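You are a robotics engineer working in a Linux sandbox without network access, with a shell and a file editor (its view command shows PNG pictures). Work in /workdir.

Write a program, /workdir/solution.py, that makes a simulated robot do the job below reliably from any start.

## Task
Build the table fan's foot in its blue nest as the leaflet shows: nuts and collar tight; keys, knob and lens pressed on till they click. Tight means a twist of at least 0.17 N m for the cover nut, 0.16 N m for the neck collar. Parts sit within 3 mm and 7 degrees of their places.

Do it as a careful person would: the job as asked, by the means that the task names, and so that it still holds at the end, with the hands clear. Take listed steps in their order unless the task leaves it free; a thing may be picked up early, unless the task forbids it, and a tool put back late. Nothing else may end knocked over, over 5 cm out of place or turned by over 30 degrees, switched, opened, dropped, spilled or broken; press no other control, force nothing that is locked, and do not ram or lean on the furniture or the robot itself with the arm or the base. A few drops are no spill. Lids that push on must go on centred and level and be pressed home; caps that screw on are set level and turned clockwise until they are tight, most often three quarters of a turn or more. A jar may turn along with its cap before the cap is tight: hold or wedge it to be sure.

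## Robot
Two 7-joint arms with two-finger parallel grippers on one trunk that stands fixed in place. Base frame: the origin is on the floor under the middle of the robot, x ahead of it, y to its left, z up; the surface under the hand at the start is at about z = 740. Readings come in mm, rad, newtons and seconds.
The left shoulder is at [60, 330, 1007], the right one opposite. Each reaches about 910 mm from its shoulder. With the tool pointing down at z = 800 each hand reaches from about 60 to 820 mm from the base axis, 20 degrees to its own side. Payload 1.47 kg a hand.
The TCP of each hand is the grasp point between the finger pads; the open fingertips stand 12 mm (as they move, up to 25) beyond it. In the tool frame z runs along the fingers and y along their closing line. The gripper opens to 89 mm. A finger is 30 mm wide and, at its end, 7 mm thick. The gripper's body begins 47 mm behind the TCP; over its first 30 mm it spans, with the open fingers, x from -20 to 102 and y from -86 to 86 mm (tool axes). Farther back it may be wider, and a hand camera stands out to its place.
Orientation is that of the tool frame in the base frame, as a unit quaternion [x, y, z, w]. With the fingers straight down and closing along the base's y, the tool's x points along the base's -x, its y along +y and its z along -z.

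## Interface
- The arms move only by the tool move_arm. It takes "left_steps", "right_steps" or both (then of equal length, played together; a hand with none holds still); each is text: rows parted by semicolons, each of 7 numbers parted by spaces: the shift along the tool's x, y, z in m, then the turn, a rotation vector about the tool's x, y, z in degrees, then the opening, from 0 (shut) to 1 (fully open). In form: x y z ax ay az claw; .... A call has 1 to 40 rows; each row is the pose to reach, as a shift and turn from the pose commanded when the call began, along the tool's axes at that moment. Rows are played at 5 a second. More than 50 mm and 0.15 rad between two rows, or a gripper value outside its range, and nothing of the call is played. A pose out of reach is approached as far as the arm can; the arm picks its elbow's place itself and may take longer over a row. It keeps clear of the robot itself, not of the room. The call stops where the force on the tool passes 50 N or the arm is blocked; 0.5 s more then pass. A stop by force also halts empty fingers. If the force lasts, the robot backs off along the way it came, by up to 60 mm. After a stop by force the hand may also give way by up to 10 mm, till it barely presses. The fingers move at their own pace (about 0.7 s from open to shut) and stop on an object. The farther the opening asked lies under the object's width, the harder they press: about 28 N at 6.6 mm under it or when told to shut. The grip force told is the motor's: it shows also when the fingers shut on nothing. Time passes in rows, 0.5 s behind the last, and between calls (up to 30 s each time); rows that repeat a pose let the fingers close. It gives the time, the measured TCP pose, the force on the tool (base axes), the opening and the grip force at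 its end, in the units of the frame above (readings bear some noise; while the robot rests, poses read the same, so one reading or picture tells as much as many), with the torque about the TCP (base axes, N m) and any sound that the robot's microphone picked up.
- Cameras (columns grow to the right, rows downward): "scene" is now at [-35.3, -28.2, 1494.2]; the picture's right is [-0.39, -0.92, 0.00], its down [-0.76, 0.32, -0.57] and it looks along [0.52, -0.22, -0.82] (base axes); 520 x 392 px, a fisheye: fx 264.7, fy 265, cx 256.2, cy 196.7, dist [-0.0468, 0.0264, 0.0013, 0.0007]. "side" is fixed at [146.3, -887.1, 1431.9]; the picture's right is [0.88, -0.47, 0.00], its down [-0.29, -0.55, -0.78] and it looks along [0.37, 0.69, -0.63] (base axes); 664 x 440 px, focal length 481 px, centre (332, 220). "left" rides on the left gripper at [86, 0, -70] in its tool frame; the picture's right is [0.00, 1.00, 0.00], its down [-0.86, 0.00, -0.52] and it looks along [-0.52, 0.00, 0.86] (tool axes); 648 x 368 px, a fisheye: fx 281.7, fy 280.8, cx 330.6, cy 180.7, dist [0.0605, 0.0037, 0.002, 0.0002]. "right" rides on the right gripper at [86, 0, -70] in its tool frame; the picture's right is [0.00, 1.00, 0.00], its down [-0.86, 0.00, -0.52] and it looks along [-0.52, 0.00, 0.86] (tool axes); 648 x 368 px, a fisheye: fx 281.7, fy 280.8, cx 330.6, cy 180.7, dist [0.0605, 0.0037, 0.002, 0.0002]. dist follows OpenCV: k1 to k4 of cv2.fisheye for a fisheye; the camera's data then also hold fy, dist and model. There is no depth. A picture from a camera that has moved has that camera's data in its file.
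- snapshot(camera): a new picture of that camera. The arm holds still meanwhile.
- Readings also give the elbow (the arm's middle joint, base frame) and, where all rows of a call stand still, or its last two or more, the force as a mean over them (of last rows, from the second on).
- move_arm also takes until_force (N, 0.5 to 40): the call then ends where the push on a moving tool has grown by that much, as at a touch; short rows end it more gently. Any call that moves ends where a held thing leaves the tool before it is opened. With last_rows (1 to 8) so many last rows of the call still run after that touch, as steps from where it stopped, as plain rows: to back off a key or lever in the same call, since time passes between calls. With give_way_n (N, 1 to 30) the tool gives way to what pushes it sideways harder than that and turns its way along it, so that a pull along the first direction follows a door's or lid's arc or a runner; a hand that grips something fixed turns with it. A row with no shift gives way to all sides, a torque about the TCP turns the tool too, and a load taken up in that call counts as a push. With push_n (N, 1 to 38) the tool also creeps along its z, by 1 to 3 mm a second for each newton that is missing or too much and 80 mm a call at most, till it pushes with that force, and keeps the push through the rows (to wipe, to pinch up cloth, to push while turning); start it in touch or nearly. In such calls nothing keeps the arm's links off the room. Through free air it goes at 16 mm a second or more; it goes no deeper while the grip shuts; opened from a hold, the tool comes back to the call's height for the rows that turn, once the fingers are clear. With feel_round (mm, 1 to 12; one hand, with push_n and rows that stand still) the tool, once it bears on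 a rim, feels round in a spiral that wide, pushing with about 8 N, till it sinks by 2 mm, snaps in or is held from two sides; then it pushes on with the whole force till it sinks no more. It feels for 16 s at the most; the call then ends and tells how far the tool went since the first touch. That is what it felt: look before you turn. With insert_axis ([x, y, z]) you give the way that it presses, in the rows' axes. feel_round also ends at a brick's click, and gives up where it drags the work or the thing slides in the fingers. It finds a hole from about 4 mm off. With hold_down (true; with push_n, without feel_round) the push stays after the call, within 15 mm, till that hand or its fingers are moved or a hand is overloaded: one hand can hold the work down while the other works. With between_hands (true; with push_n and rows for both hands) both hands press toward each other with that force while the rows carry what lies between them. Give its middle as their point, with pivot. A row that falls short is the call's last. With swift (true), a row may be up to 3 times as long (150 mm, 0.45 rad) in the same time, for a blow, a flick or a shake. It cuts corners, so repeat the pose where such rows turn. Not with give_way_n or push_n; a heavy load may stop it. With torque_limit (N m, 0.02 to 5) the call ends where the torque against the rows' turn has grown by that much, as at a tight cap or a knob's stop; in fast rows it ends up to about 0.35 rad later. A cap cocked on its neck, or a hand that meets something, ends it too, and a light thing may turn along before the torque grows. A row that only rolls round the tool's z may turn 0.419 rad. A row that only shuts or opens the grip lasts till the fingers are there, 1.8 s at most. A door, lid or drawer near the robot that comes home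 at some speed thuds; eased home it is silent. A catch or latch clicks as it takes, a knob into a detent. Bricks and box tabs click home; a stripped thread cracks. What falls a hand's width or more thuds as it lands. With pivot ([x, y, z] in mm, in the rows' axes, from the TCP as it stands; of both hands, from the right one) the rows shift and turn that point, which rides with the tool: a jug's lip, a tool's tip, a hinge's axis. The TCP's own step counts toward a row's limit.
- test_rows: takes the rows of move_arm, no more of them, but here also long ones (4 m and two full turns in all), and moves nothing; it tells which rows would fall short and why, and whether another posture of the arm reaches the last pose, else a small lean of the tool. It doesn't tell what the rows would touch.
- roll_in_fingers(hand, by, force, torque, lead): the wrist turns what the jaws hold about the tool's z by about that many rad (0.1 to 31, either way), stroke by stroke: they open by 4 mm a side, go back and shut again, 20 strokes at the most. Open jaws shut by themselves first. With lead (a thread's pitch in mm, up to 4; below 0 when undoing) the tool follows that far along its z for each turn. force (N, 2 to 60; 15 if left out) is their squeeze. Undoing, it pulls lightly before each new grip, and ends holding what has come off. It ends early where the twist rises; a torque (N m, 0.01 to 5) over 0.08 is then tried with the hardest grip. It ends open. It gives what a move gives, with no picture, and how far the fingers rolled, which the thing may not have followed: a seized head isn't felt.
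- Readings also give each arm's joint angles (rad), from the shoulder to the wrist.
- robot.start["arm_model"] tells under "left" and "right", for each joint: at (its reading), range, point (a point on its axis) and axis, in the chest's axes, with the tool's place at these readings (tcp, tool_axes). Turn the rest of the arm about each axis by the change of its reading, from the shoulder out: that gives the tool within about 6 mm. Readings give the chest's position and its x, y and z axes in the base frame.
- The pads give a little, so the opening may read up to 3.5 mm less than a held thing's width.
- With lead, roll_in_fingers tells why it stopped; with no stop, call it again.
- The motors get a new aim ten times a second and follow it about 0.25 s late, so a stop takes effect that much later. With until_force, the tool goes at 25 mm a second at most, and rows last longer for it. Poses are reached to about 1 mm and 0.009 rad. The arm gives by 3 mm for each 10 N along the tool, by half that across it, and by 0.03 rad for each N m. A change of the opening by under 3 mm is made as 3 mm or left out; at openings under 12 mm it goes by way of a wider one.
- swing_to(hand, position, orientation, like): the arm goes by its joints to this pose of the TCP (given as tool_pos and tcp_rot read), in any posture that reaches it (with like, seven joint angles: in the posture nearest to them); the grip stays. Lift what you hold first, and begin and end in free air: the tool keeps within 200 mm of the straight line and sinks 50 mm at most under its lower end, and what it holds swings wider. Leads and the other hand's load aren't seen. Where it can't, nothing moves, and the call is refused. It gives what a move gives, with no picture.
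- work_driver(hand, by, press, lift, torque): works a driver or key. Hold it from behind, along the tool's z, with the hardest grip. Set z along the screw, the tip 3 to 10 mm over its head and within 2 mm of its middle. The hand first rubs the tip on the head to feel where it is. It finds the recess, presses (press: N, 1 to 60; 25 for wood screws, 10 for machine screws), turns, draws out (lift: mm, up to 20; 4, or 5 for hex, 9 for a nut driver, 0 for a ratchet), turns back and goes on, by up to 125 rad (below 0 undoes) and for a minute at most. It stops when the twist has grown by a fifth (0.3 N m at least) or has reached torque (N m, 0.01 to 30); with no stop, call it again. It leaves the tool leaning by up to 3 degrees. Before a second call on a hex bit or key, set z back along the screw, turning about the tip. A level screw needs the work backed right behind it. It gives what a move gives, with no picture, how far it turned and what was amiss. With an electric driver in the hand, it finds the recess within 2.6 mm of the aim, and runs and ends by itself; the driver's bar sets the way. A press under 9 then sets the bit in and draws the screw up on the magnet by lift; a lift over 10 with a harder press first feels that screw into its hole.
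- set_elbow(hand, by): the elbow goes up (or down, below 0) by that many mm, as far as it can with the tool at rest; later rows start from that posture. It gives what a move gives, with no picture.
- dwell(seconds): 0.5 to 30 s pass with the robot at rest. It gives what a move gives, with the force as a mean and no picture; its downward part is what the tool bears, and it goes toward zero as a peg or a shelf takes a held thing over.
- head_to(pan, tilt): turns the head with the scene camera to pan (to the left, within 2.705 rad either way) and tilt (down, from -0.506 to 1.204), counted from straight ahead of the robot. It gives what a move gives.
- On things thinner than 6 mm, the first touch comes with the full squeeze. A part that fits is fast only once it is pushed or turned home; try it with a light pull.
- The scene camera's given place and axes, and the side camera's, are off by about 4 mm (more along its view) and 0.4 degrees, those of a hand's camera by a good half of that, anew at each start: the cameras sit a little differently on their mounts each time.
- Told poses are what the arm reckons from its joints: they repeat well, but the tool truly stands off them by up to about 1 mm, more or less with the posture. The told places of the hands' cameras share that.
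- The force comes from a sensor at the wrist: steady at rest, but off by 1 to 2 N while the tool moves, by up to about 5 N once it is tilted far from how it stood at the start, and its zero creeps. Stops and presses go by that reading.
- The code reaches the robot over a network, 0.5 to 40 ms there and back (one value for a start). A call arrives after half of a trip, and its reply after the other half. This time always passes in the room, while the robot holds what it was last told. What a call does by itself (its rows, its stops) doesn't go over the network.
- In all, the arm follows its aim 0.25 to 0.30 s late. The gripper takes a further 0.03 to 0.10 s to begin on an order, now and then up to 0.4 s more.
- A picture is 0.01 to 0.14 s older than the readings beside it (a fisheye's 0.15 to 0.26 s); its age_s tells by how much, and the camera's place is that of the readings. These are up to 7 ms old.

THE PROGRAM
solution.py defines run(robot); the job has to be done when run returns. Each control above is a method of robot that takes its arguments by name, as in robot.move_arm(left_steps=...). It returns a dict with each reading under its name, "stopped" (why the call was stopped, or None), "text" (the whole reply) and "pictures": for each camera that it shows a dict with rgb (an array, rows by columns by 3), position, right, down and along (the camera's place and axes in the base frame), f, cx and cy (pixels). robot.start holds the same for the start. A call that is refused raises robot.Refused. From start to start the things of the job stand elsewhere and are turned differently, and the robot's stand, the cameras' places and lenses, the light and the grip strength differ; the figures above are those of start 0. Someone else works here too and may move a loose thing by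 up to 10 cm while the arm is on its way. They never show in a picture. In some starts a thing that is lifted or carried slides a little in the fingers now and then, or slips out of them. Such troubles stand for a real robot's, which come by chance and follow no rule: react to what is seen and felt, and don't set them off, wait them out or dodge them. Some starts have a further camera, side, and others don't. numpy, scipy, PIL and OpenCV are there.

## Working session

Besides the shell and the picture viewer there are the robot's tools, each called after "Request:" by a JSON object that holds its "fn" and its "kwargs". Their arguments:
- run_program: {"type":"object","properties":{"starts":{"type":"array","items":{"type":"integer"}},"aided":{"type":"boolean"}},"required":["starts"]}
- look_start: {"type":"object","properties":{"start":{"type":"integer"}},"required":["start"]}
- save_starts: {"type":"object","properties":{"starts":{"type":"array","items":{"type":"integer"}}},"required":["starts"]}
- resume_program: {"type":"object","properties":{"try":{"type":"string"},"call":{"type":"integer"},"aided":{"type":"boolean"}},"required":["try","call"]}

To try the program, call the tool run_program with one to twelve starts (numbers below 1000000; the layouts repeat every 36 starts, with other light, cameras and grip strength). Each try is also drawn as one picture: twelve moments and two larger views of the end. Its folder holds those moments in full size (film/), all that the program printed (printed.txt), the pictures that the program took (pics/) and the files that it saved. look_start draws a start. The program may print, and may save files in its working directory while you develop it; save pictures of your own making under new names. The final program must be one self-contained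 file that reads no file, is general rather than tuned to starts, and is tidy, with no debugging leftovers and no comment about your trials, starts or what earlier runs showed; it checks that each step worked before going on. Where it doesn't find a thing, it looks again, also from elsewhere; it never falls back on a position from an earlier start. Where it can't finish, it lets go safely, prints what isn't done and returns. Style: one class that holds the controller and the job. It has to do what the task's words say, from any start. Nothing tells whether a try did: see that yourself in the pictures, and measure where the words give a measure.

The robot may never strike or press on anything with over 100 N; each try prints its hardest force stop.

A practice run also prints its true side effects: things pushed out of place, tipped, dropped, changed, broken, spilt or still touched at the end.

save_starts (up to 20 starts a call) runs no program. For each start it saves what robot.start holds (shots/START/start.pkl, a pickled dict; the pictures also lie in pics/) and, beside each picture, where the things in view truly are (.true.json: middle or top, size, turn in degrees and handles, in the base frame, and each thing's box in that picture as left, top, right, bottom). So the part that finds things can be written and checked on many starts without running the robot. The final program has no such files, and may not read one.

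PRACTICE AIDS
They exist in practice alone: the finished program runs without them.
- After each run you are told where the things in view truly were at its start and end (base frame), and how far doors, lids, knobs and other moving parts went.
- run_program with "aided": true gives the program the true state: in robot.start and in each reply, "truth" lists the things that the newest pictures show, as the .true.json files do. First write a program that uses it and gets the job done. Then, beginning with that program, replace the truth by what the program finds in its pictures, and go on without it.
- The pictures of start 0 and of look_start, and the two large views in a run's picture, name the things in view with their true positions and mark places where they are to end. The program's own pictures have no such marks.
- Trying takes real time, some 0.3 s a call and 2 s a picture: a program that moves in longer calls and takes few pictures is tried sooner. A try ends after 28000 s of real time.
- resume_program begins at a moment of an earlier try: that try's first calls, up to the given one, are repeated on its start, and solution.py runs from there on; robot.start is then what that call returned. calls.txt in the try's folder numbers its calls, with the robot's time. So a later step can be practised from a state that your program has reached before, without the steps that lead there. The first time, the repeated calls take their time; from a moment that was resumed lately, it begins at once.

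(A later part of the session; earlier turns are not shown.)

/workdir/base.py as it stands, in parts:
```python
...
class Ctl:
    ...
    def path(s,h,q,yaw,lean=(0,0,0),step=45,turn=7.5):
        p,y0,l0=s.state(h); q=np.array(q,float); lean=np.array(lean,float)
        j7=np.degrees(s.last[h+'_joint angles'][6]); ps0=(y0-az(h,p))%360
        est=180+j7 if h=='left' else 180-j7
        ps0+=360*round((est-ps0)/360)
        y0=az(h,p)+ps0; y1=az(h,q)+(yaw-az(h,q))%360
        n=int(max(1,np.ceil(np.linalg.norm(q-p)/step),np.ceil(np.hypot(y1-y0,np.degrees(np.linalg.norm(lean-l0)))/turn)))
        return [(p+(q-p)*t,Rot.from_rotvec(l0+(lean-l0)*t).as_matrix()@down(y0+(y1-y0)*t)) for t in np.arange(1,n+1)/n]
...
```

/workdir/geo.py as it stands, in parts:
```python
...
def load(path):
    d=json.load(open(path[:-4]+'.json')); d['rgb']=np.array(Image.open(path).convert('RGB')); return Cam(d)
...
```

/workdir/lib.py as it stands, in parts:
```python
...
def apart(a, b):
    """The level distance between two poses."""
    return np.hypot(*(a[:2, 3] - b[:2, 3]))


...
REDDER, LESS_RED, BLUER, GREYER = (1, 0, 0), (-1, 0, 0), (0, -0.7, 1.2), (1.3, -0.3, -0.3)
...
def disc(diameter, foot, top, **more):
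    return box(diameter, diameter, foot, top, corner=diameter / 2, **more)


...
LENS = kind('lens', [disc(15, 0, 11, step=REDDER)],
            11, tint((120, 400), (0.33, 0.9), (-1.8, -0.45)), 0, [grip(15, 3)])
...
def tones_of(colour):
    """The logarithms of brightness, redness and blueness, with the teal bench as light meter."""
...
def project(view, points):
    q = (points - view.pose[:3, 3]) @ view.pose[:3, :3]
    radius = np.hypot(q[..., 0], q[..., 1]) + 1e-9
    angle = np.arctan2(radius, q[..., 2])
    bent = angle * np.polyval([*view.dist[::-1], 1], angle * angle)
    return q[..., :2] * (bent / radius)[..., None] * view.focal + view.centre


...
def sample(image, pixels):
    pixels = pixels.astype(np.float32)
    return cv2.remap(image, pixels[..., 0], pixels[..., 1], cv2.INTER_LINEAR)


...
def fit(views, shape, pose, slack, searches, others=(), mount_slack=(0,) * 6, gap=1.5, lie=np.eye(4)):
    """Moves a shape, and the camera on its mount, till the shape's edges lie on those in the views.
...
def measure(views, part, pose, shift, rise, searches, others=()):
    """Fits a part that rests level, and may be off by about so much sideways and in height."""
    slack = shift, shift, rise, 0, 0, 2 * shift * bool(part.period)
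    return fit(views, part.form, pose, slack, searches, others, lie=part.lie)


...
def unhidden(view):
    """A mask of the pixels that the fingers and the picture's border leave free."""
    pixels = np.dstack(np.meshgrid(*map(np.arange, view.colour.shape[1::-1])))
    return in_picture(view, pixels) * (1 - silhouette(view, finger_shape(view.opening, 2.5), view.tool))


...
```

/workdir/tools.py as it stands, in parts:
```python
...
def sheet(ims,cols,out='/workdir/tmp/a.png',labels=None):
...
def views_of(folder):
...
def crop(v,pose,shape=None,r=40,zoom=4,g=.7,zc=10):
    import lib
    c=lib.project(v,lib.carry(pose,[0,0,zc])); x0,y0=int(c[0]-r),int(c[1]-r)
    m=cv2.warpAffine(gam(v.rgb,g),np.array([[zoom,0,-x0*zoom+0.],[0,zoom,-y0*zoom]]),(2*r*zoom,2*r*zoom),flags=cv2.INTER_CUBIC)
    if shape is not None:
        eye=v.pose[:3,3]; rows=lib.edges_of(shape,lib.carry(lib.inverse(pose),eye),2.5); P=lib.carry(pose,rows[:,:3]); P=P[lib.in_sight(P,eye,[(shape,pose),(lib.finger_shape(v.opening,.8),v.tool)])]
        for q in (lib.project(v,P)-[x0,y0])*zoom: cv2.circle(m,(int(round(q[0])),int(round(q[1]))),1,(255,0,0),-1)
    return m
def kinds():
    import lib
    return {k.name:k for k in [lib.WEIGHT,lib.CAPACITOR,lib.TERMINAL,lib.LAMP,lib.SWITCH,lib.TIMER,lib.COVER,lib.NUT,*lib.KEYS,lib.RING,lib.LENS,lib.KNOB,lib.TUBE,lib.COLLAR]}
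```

View /workdir/tmp/a.png

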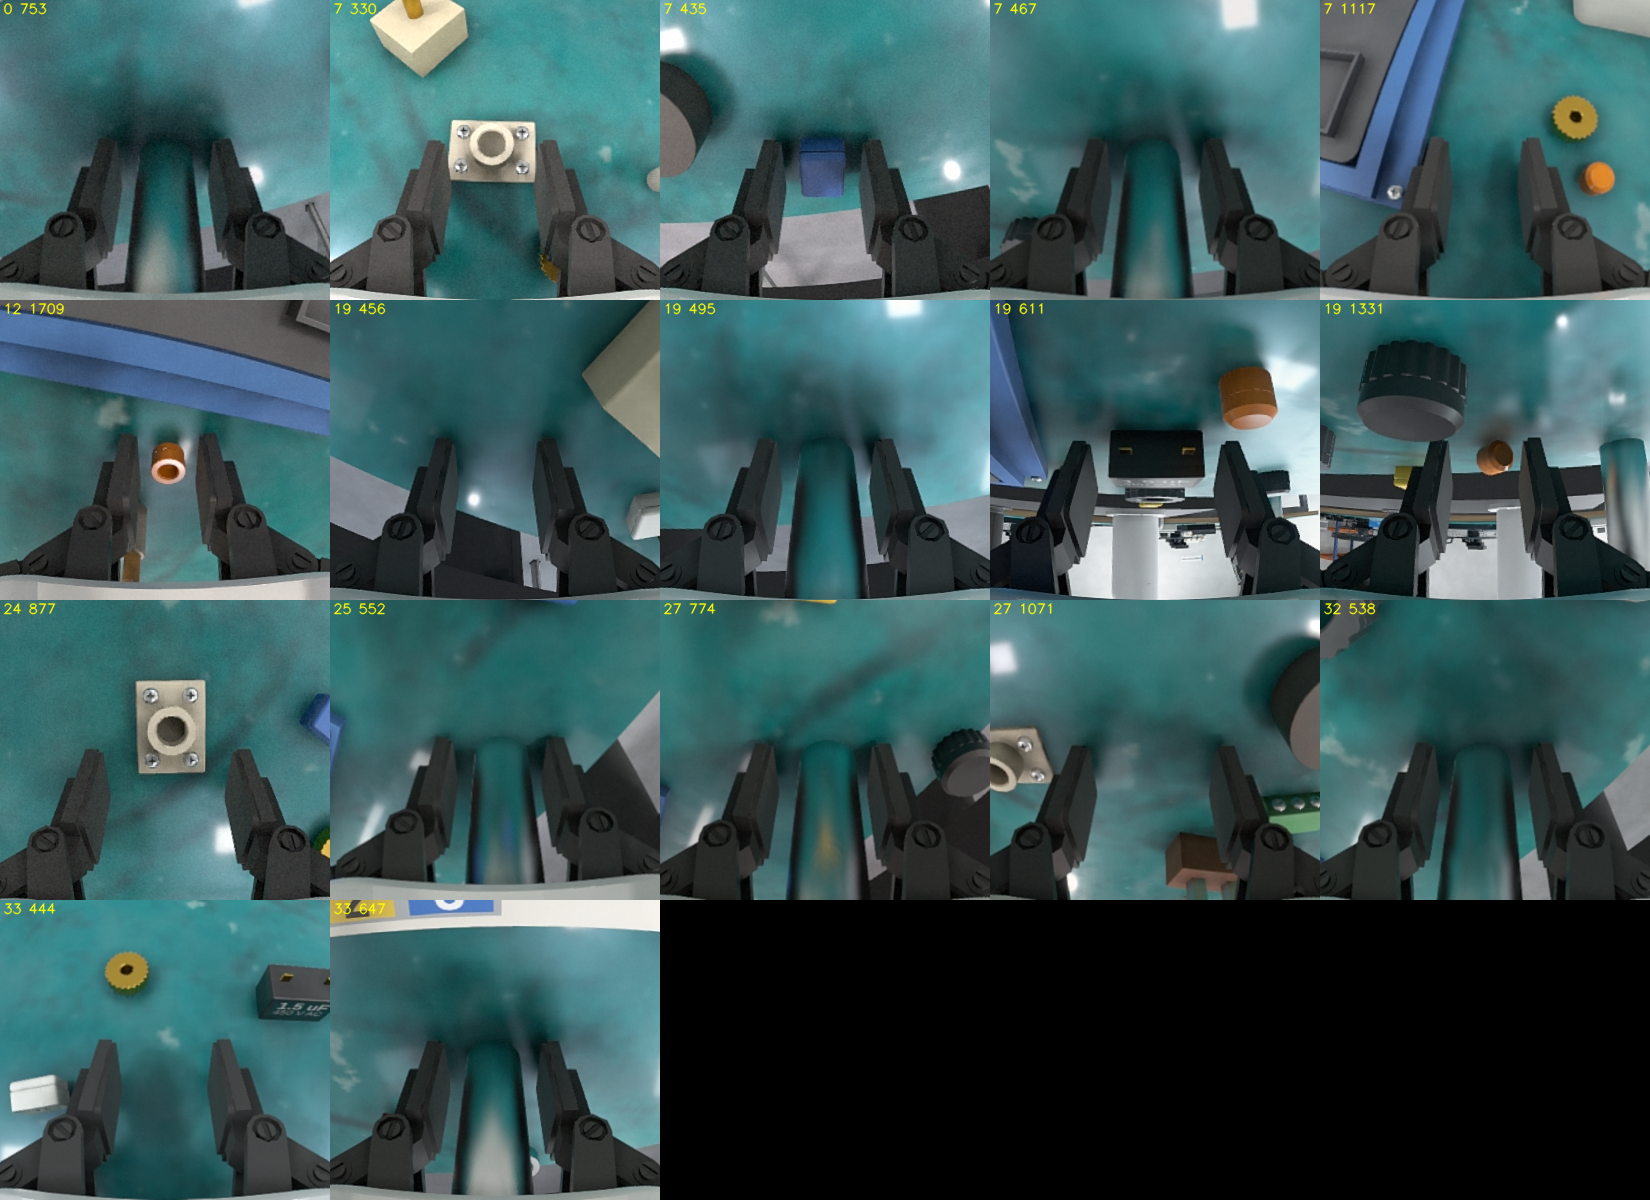

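```bash
cd /workdir && cat > tmp/d1.py <<'EOF'
# collects the labelled looks of tumbling runs into tmp/looks_N.pkl
import sys,re; sys.path.insert(0,'/workdir')
from tools import *
from lib import *
import collections
cnt=collections.Counter()
for f in sorted(glob.glob('/workdir/runs/%s_start*'%sys.argv[1])):
    V,D=views_of(f); L=[v for v in V if hasattr(v,'label')]; out=[]
    for i in range(0,len(L),3):
        vs=L[i:i+3]; v=vs[0]
        out.append(dict(start=f.split('start')[-1],time=v.time,part=v.part,label=v.label,expect=v.expect,nest=v.nest,loose=v.loose,built=v.built,
             views=[dict(png=cv2.imencode('.jpg',x.rgb,[1,97])[1],**{k:getattr(x,k) for k in ('pose','tool','opening','focal','centre','dist')}) for x in vs]))
        cnt[v.part,v.label]+=1
    pickle.dump(out,open('/workdir/tmp/looks_%s.pkl'%f.split('/')[-1],'wb'))
print(sorted(cnt.items()))
EOF
python3 tmp/d1.py 023; du -sh tmp/looks_* | head -3
cat >> tools.py <<'EOF'
def looks(pattern='*'):
    return [l for f in sorted(glob.glob(f'/workdir/tmp/looks_{pattern}.pkl')) for l in pickle.load(open(f,'rb'))]
def look_views(l):
    import lib
    out=[]
    for m in l['views']:
        rgb=cv2.imdecode(m['png'],1); c=cv2.GaussianBlur(rgb.astype(np.float32),(0,0),0.7)
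        v=lib.Record(**m,rgb=rgb,colour=c,tones=lib.tones_of(c)); v.mask=lib.unhidden(v); out.append(v)
    return out
EOF
cat > tmp/d2.py <<'EOF'
import sys; sys.path.insert(0,'/workdir')
from tools import *
from lib import *
K=kinds(); L=looks(); ims=[];labs=[]; seen=set(); skip=int(sys.argv[2]) if len(sys.argv)>2 else 0
for name in sys.argv[1].split(','):
  for lab in range(1,5):
    ls=[l for l in L if l['part']==name and l['label']==lab]
    if not ls: continue
    l=ls[skip%len(ls)]; k=K[name].postures[lab]; r=int(max(20,k.radius*2.1))
    for v in look_views(l):
        ims.append(cv2.resize(crop(v,l['expect'],None,r+8,4),(250,250),interpolation=cv2.INTER_AREA)); labs.append(f"{name} {lab} s{l['start']} {l['time']:.0f}")
sheet(ims,6,labels=labs)
EOF
python3 tmp/d2.py "nut,red key,white key,lens,knob"
```

```text
[(('blue key', 0), 5), (('blue key', 2), 1), (('capacitor', 0), 19), (('capacitor', 1), 6), (('capacitor', 2), 3), (('collar', 0), 7), (('collar', 1), 5), (('collar', 2), 2), (('knob', 0), 8), (('knob', 1), 7), (('knob', 2), 3), (('lamp', 0), 19), (('lamp', 1), 11), (('lens', 0), 7), (('lens', 1), 7), (('lens', 2), 2), (('nut', 0), 18), (('nut', 1), 17), (('nut', 2), 9), (('red key', 0), 10), (('red key', 1), 5), (('red key', 2), 2), (('red key', 3), 2), (('switch', 0), 8), (('switch', 1), 3), (('terminal block', 0), 11), (('terminal block', 1), 11), (('terminal block', 2), 5), (('timer', 0), 9), (('timer', 1), 4), (('tube', 0), 14), (('tube', 1), 3), (('white key', 0), 9), (('white key', 1), 3), (('white key', 2), 3), (('white key', 3), 1), (('yellow key', 0), 9), (('yellow key', 1), 3), (('yellow key', 2), 2), (('yellow key', 3), 1)]
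5.6M	tmp/looks_023_start0.pkl
7.9M	tmp/looks_023_start12.pkl
5.8M	tmp/looks_023_start19.pkl
```

View /workdir/tmp/a.png

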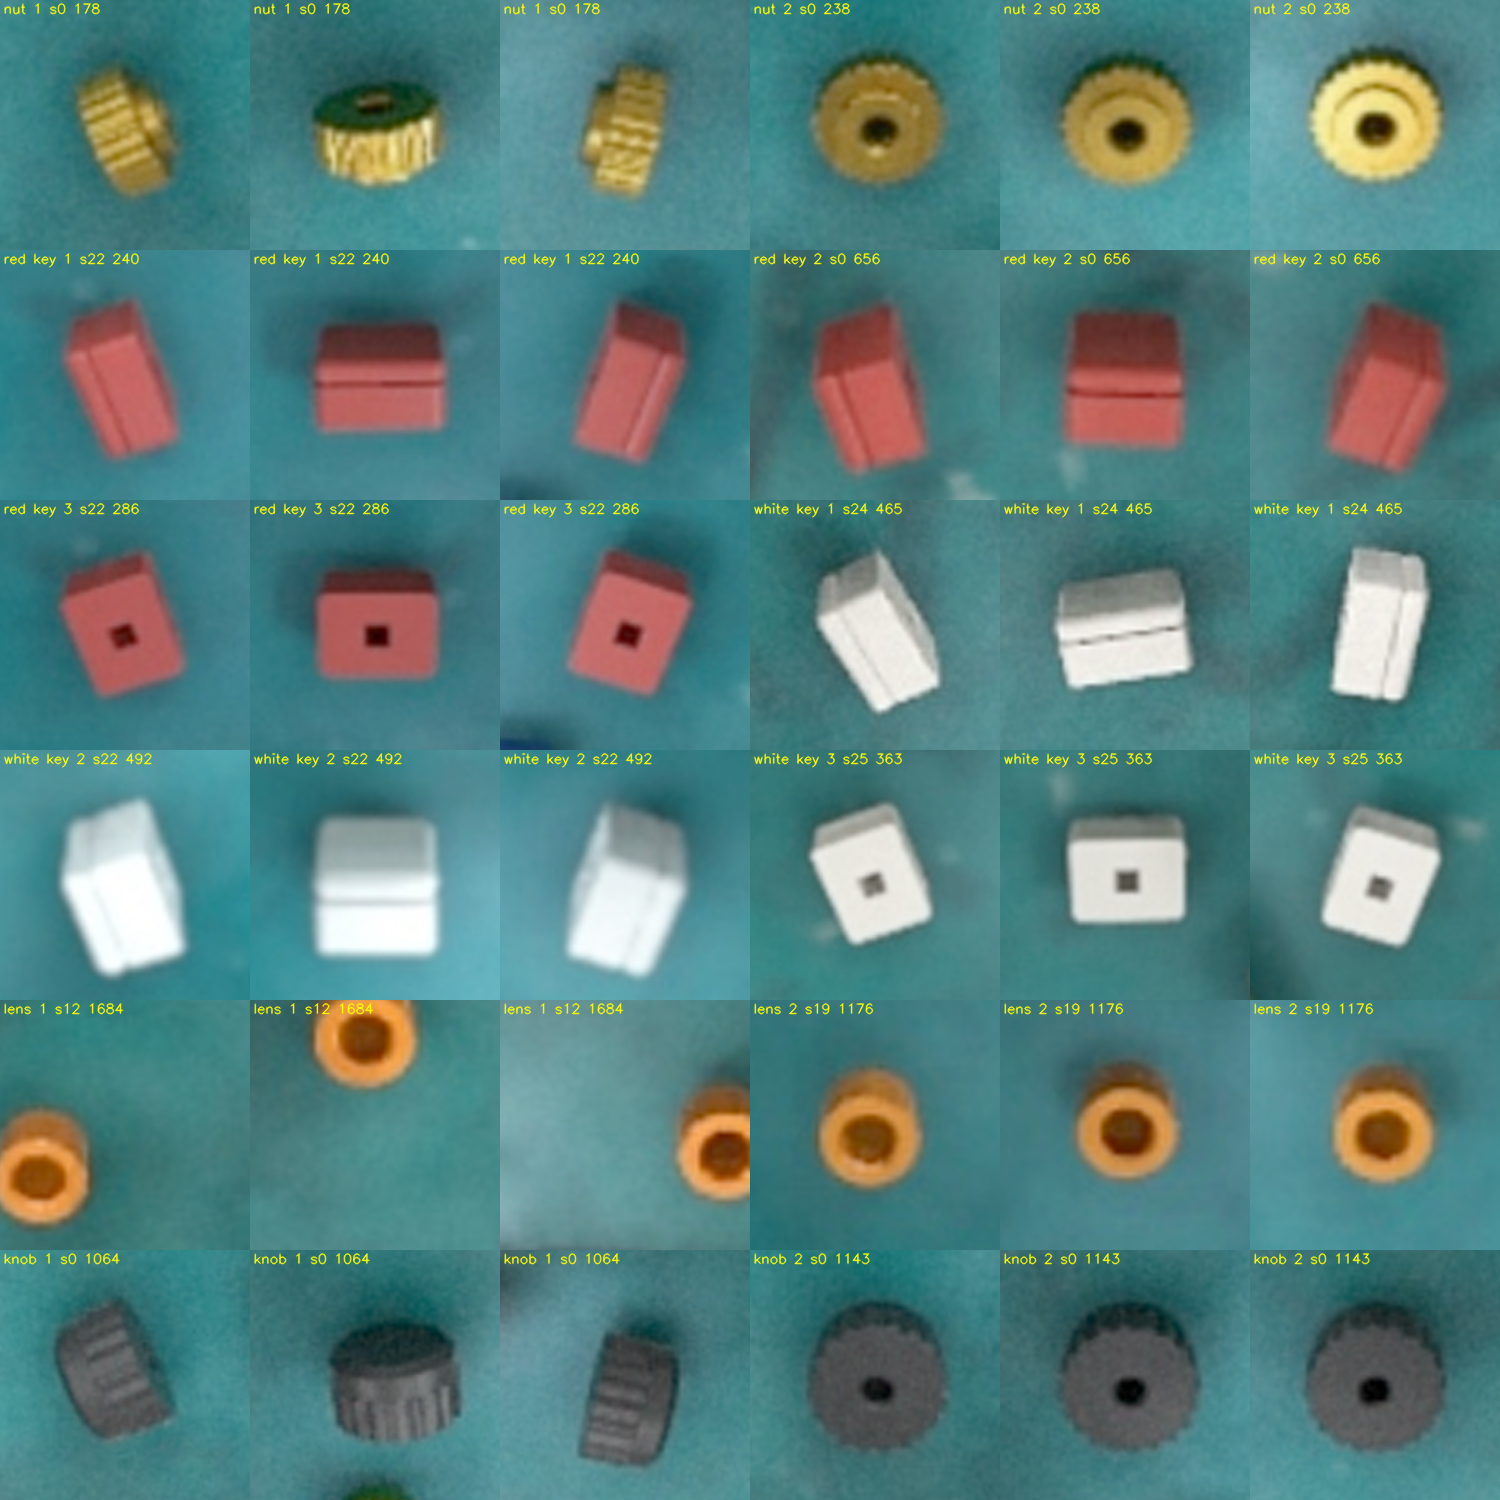

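```bash
cd /workdir && python3 tmp/d2.py "capacitor,terminal block,lamp,switch,timer,tube,collar"
```

```text
(no output)
```

View /workdir/tmp/a.png

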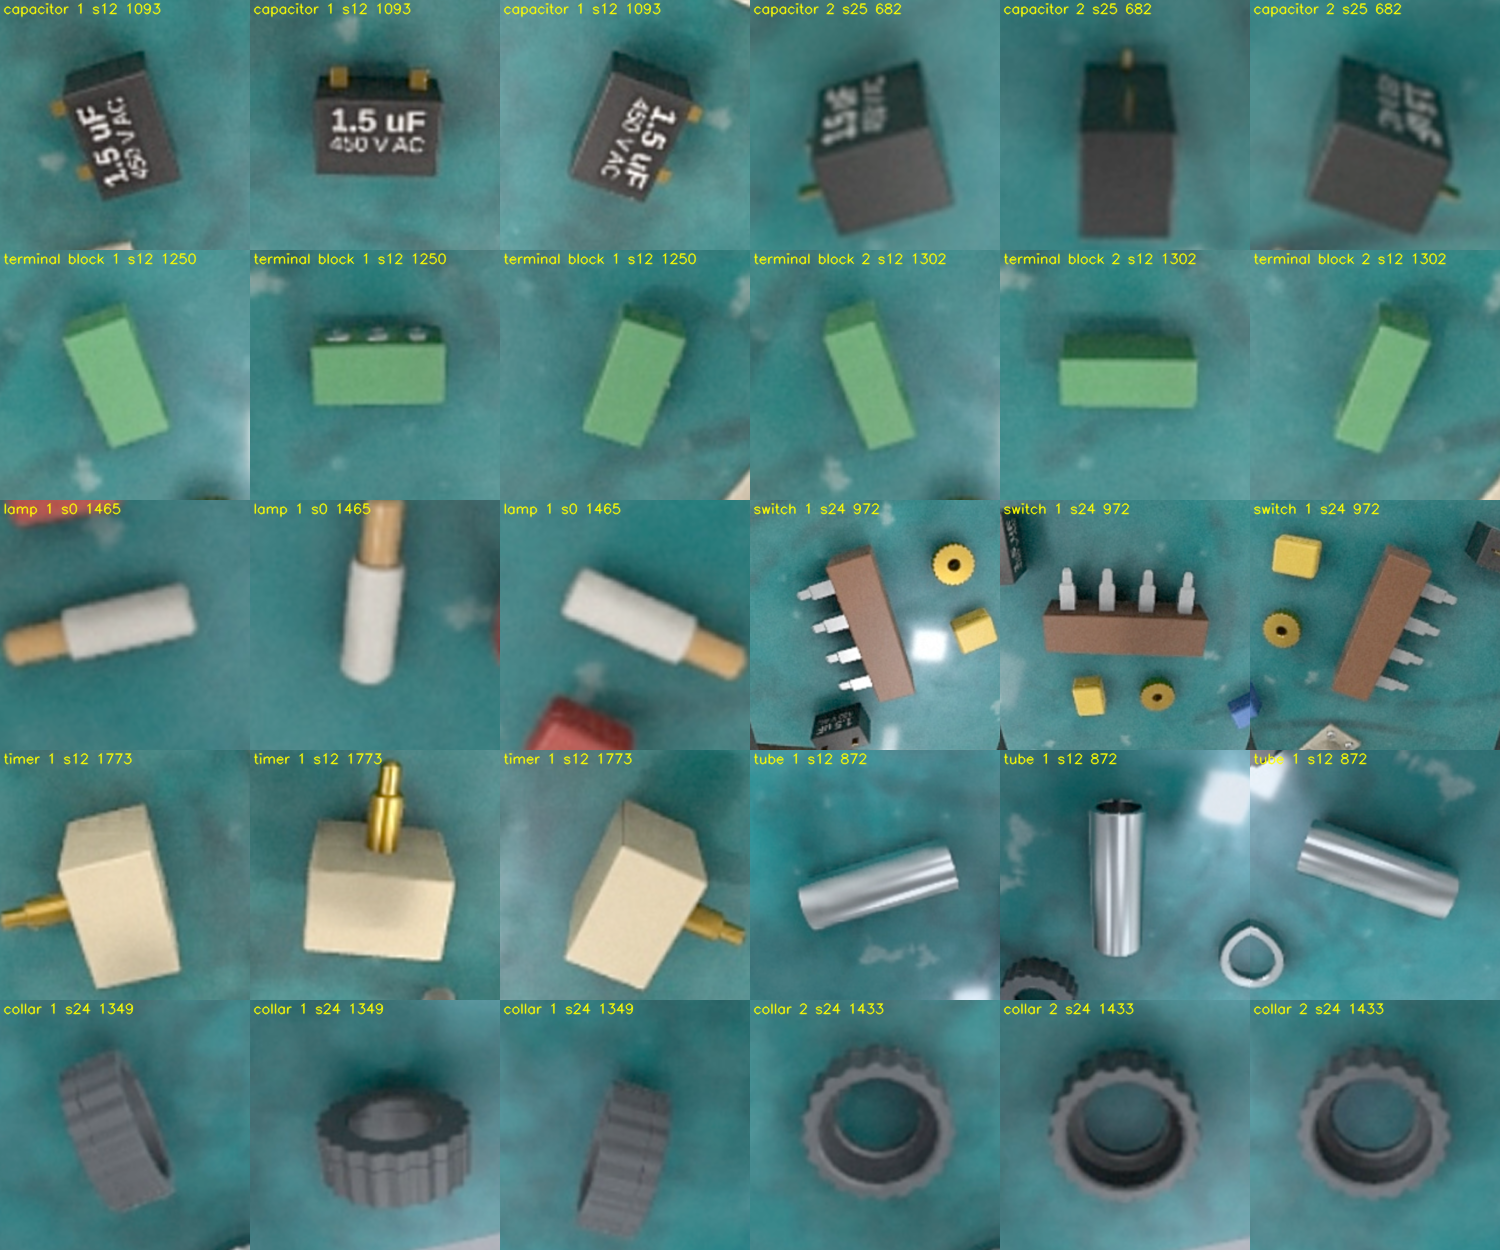

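```bash
cd /workdir && grep -n "prism.foot, -\?tangent" tmp/src_ctx5/a_geometry.py; for f in runs/0{1[3-9],23}*/notes.txt; do awk -v f=$f '/gripped/{g=$1; gn=$2} /TROUBLE.*(slipped|slid)/{printf "%s %s +%.1fs %s %s %s %s %s\n", substr(f,6,11), $1, $1-g, gn, $2, $5,$6,$7}' $f; done | column -c 200
cat > tmp/c4.py <<'EOF'
import sys; sys.path.insert(0,'/workdir')
from tools import *
from lib import *
ims=[]
for l in looks():
    p=[p for n,p in l['loose'] if n=='trim ring']
    if p and apart(p[0],l['expect'])<110:
        for v in look_views(l):
            if apart(v.pose,p[0])<130 and sample(v.mask,project(v,p[0][None,None,:3,3]))[0,0]>.5: ims.append(cv2.resize(crop(v,p[0],None,55,3),(250,250)))
sheet(ims[::max(1,len(ims)//12)][:12],6)
EOF
python3 tmp/c4.py
```

```text
142:            add(xy, prism.foot, -tangent, prism.step)
```

View /workdir/tmp/a.png

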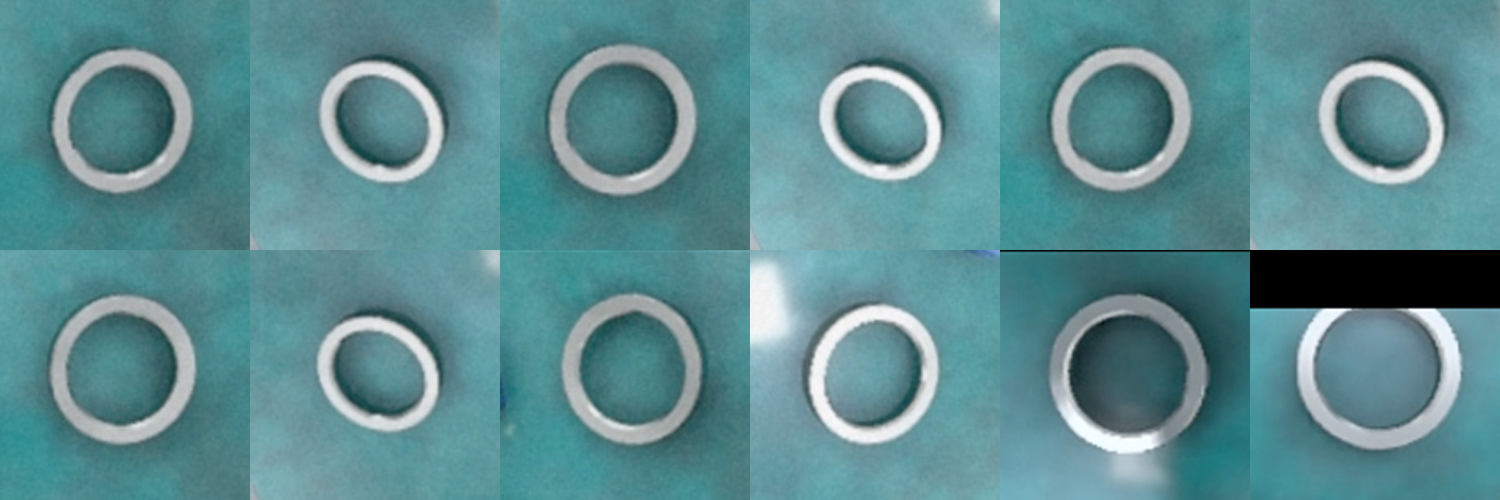

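```bash
cd /workdir && for f in runs/0{1[3-9],23}*/notes.txt; do awk -v f=$f '/gripped/{g=$1; gn=substr($2,2)} /TROUBLE.*(slipped|slid)/{printf "%s %s +%.1fs +%d %s %s %s |", substr(f,6,11), $1, $1-g, substr($2,2)-gn, $5,$6,$7}' $f; done; echo
cat > tmp/c4.py <<'EOF'
import sys; sys.path.insert(0,'/workdir')
from tools import *
from lib import *
for l in [l for l in looks() if l['part']=='lens' and l['label']==0][:4]:
    V=look_views(l); p=measure(V,LENS,l['expect'],2,0,(5,3,2)).pose
    print([round(fit(V,[disc(15,0,11,edges=e,step=s)],p,(.1,.1,0,0,0,0),(2,)).match,2) for e in 'tfs' for s in (REDDER,LESS_RED)])
EOF
python3 tmp/c4.py
```

```text
014_start10 112.3 +2.5s +2 weight slipped out |014_start10 289.1 +2.5s +2 red key slipped |016_start13 1307.8 +7.2s +6 trim ring has |016_start13 1341.6 +7.2s +6 trim ring has |016_start13 1378.9 +7.2s +6 trim ring has |016_start13 1413.2 +7.2s +6 trim ring has |016_start13 1448.6 +7.2s +6 trim ring has |016_start13 1486.2 +7.2s +6 trim ring has |016_start13 1525.0 +7.2s +6 trim ring has |016_start13 1564.2 +8.7s +6 trim ring has |016_start13 1599.2 +7.1s +6 trim ring has |016_start13 1631.8 +7.2s +6 trim ring has |016_start13 1664.5 +7.1s +6 trim ring has |016_start13 1698.2 +7.2s +6 trim ring has |016_start15 646.8 +8.9s +6 timer has slid |016_start15 1630.7 +7.5s +6 collar has slid |016_start16 370.4 +7.5s +6 red key has |016_start16 399.4 +2.4s +2 red key slipped |016_start16 483.0 +11.7s +6 timer has slid |016_start17 134.1 +2.6s +2 weight slipped out |016_start17 420.1 +11.3s +6 switch has slid |016_start17 508.0 +9.1s +6 red key has |016_start18 485.2 +3.4s +3 timer slipped out |016_start18 1302.3 +2.8s +2 tube slipped out |016_start20 342.3 +9.1s +6 lamp has slid |016_start20 808.5 +37.7s +23 red key slipped |016_start21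 1103.9 +9.3s +6 trim ring has |016_start23 174.9 +2.6s +2 weight slipped out |016_start23 276.5 +7.0s +4 capacitor slipped out |017_start13 1075.0 +49.6s +20 nut slipped out |017_start20 251.0 +10.7s +7 capacitor has slid |017_start20 386.9 +9.5s +6 lamp has slid |017_start20 620.5 +38.2s +26 red key slipped |017_start20 1255.6 +7.3s +6 red key has |017_start26 502.9 +11.7s +6 switch has slid |017_start28 166.8 +2.7s +2 weight slipped out |017_start28 490.3 +2.7s +2 red key slipped |017_start28 851.8 +9.9s +6 red key has |017_start29 924.6 +63.8s +17 nut slipped out |017_start30 1373.7 +7.7s +7 white key has |018_start10 424.6 +2.6s +2 terminal block slipped |018_start10 801.9 +2.7s +2 weight slipped out |018_start10 1323.0 +2.9s +2 tube slipped out |018_start16 511.2 +2.4s +2 weight slipped out |018_start16 668.2 +4.5s +4 switch slipped out |018_start17 184.1 +5.5s +4 collar slipped out |018_start17 556.1 +4.0s +3 switch slipped out |018_start17 687.4 +6.9s +6 white key slipped |018_start18 880.3 +2.6s +2 trim ring slipped |018_start2/ 696.2 +2.6s +2 nut slipped out |018_start2/ 794.6 +2.8s +2 timer slipped out |018_start2/ 1605.9 +2.6s +2 weight slipped out |018_start20 543.3 +2.8s +2 weight slipped out |018_start23 558.6 +7.4s +6 nut slipped out |018_start23 1369.5 +2.7s +2 switch slipped out |018_start26 482.4 +2.6s +2 timer slipped out |018_start26 738.5 +2.5s +2 nut slipped out |018_start26 1471.3 +2.6s +2 weight slipped out |018_start28 578.8 +3.1s +3 timer slipped out |019_start3/ 216.3 +2.5s +2 nut slipped out |023_start25 506.9 +6.0s +4 yellow key slipped |
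[np.float64(0.78), np.float64(0.02), np.float64(0.02), np.float64(0.6), np.float64(0.69), np.float64(0.0)]
[np.float64(0.56), np.float64(0.0), np.float64(0.0), np.float64(0.38), np.float64(0.6), np.float64(0.0)]
[np.float64(0.74), np.float64(0.12), np.float64(0.14), np.float64(0.5), np.float64(0.58), np.float64(0.14)]
[np.float64(0.93), np.float64(0.0), np.float64(0.0), np.float64(0.71), np.float64(0.82), np.float64(0.0)]
```

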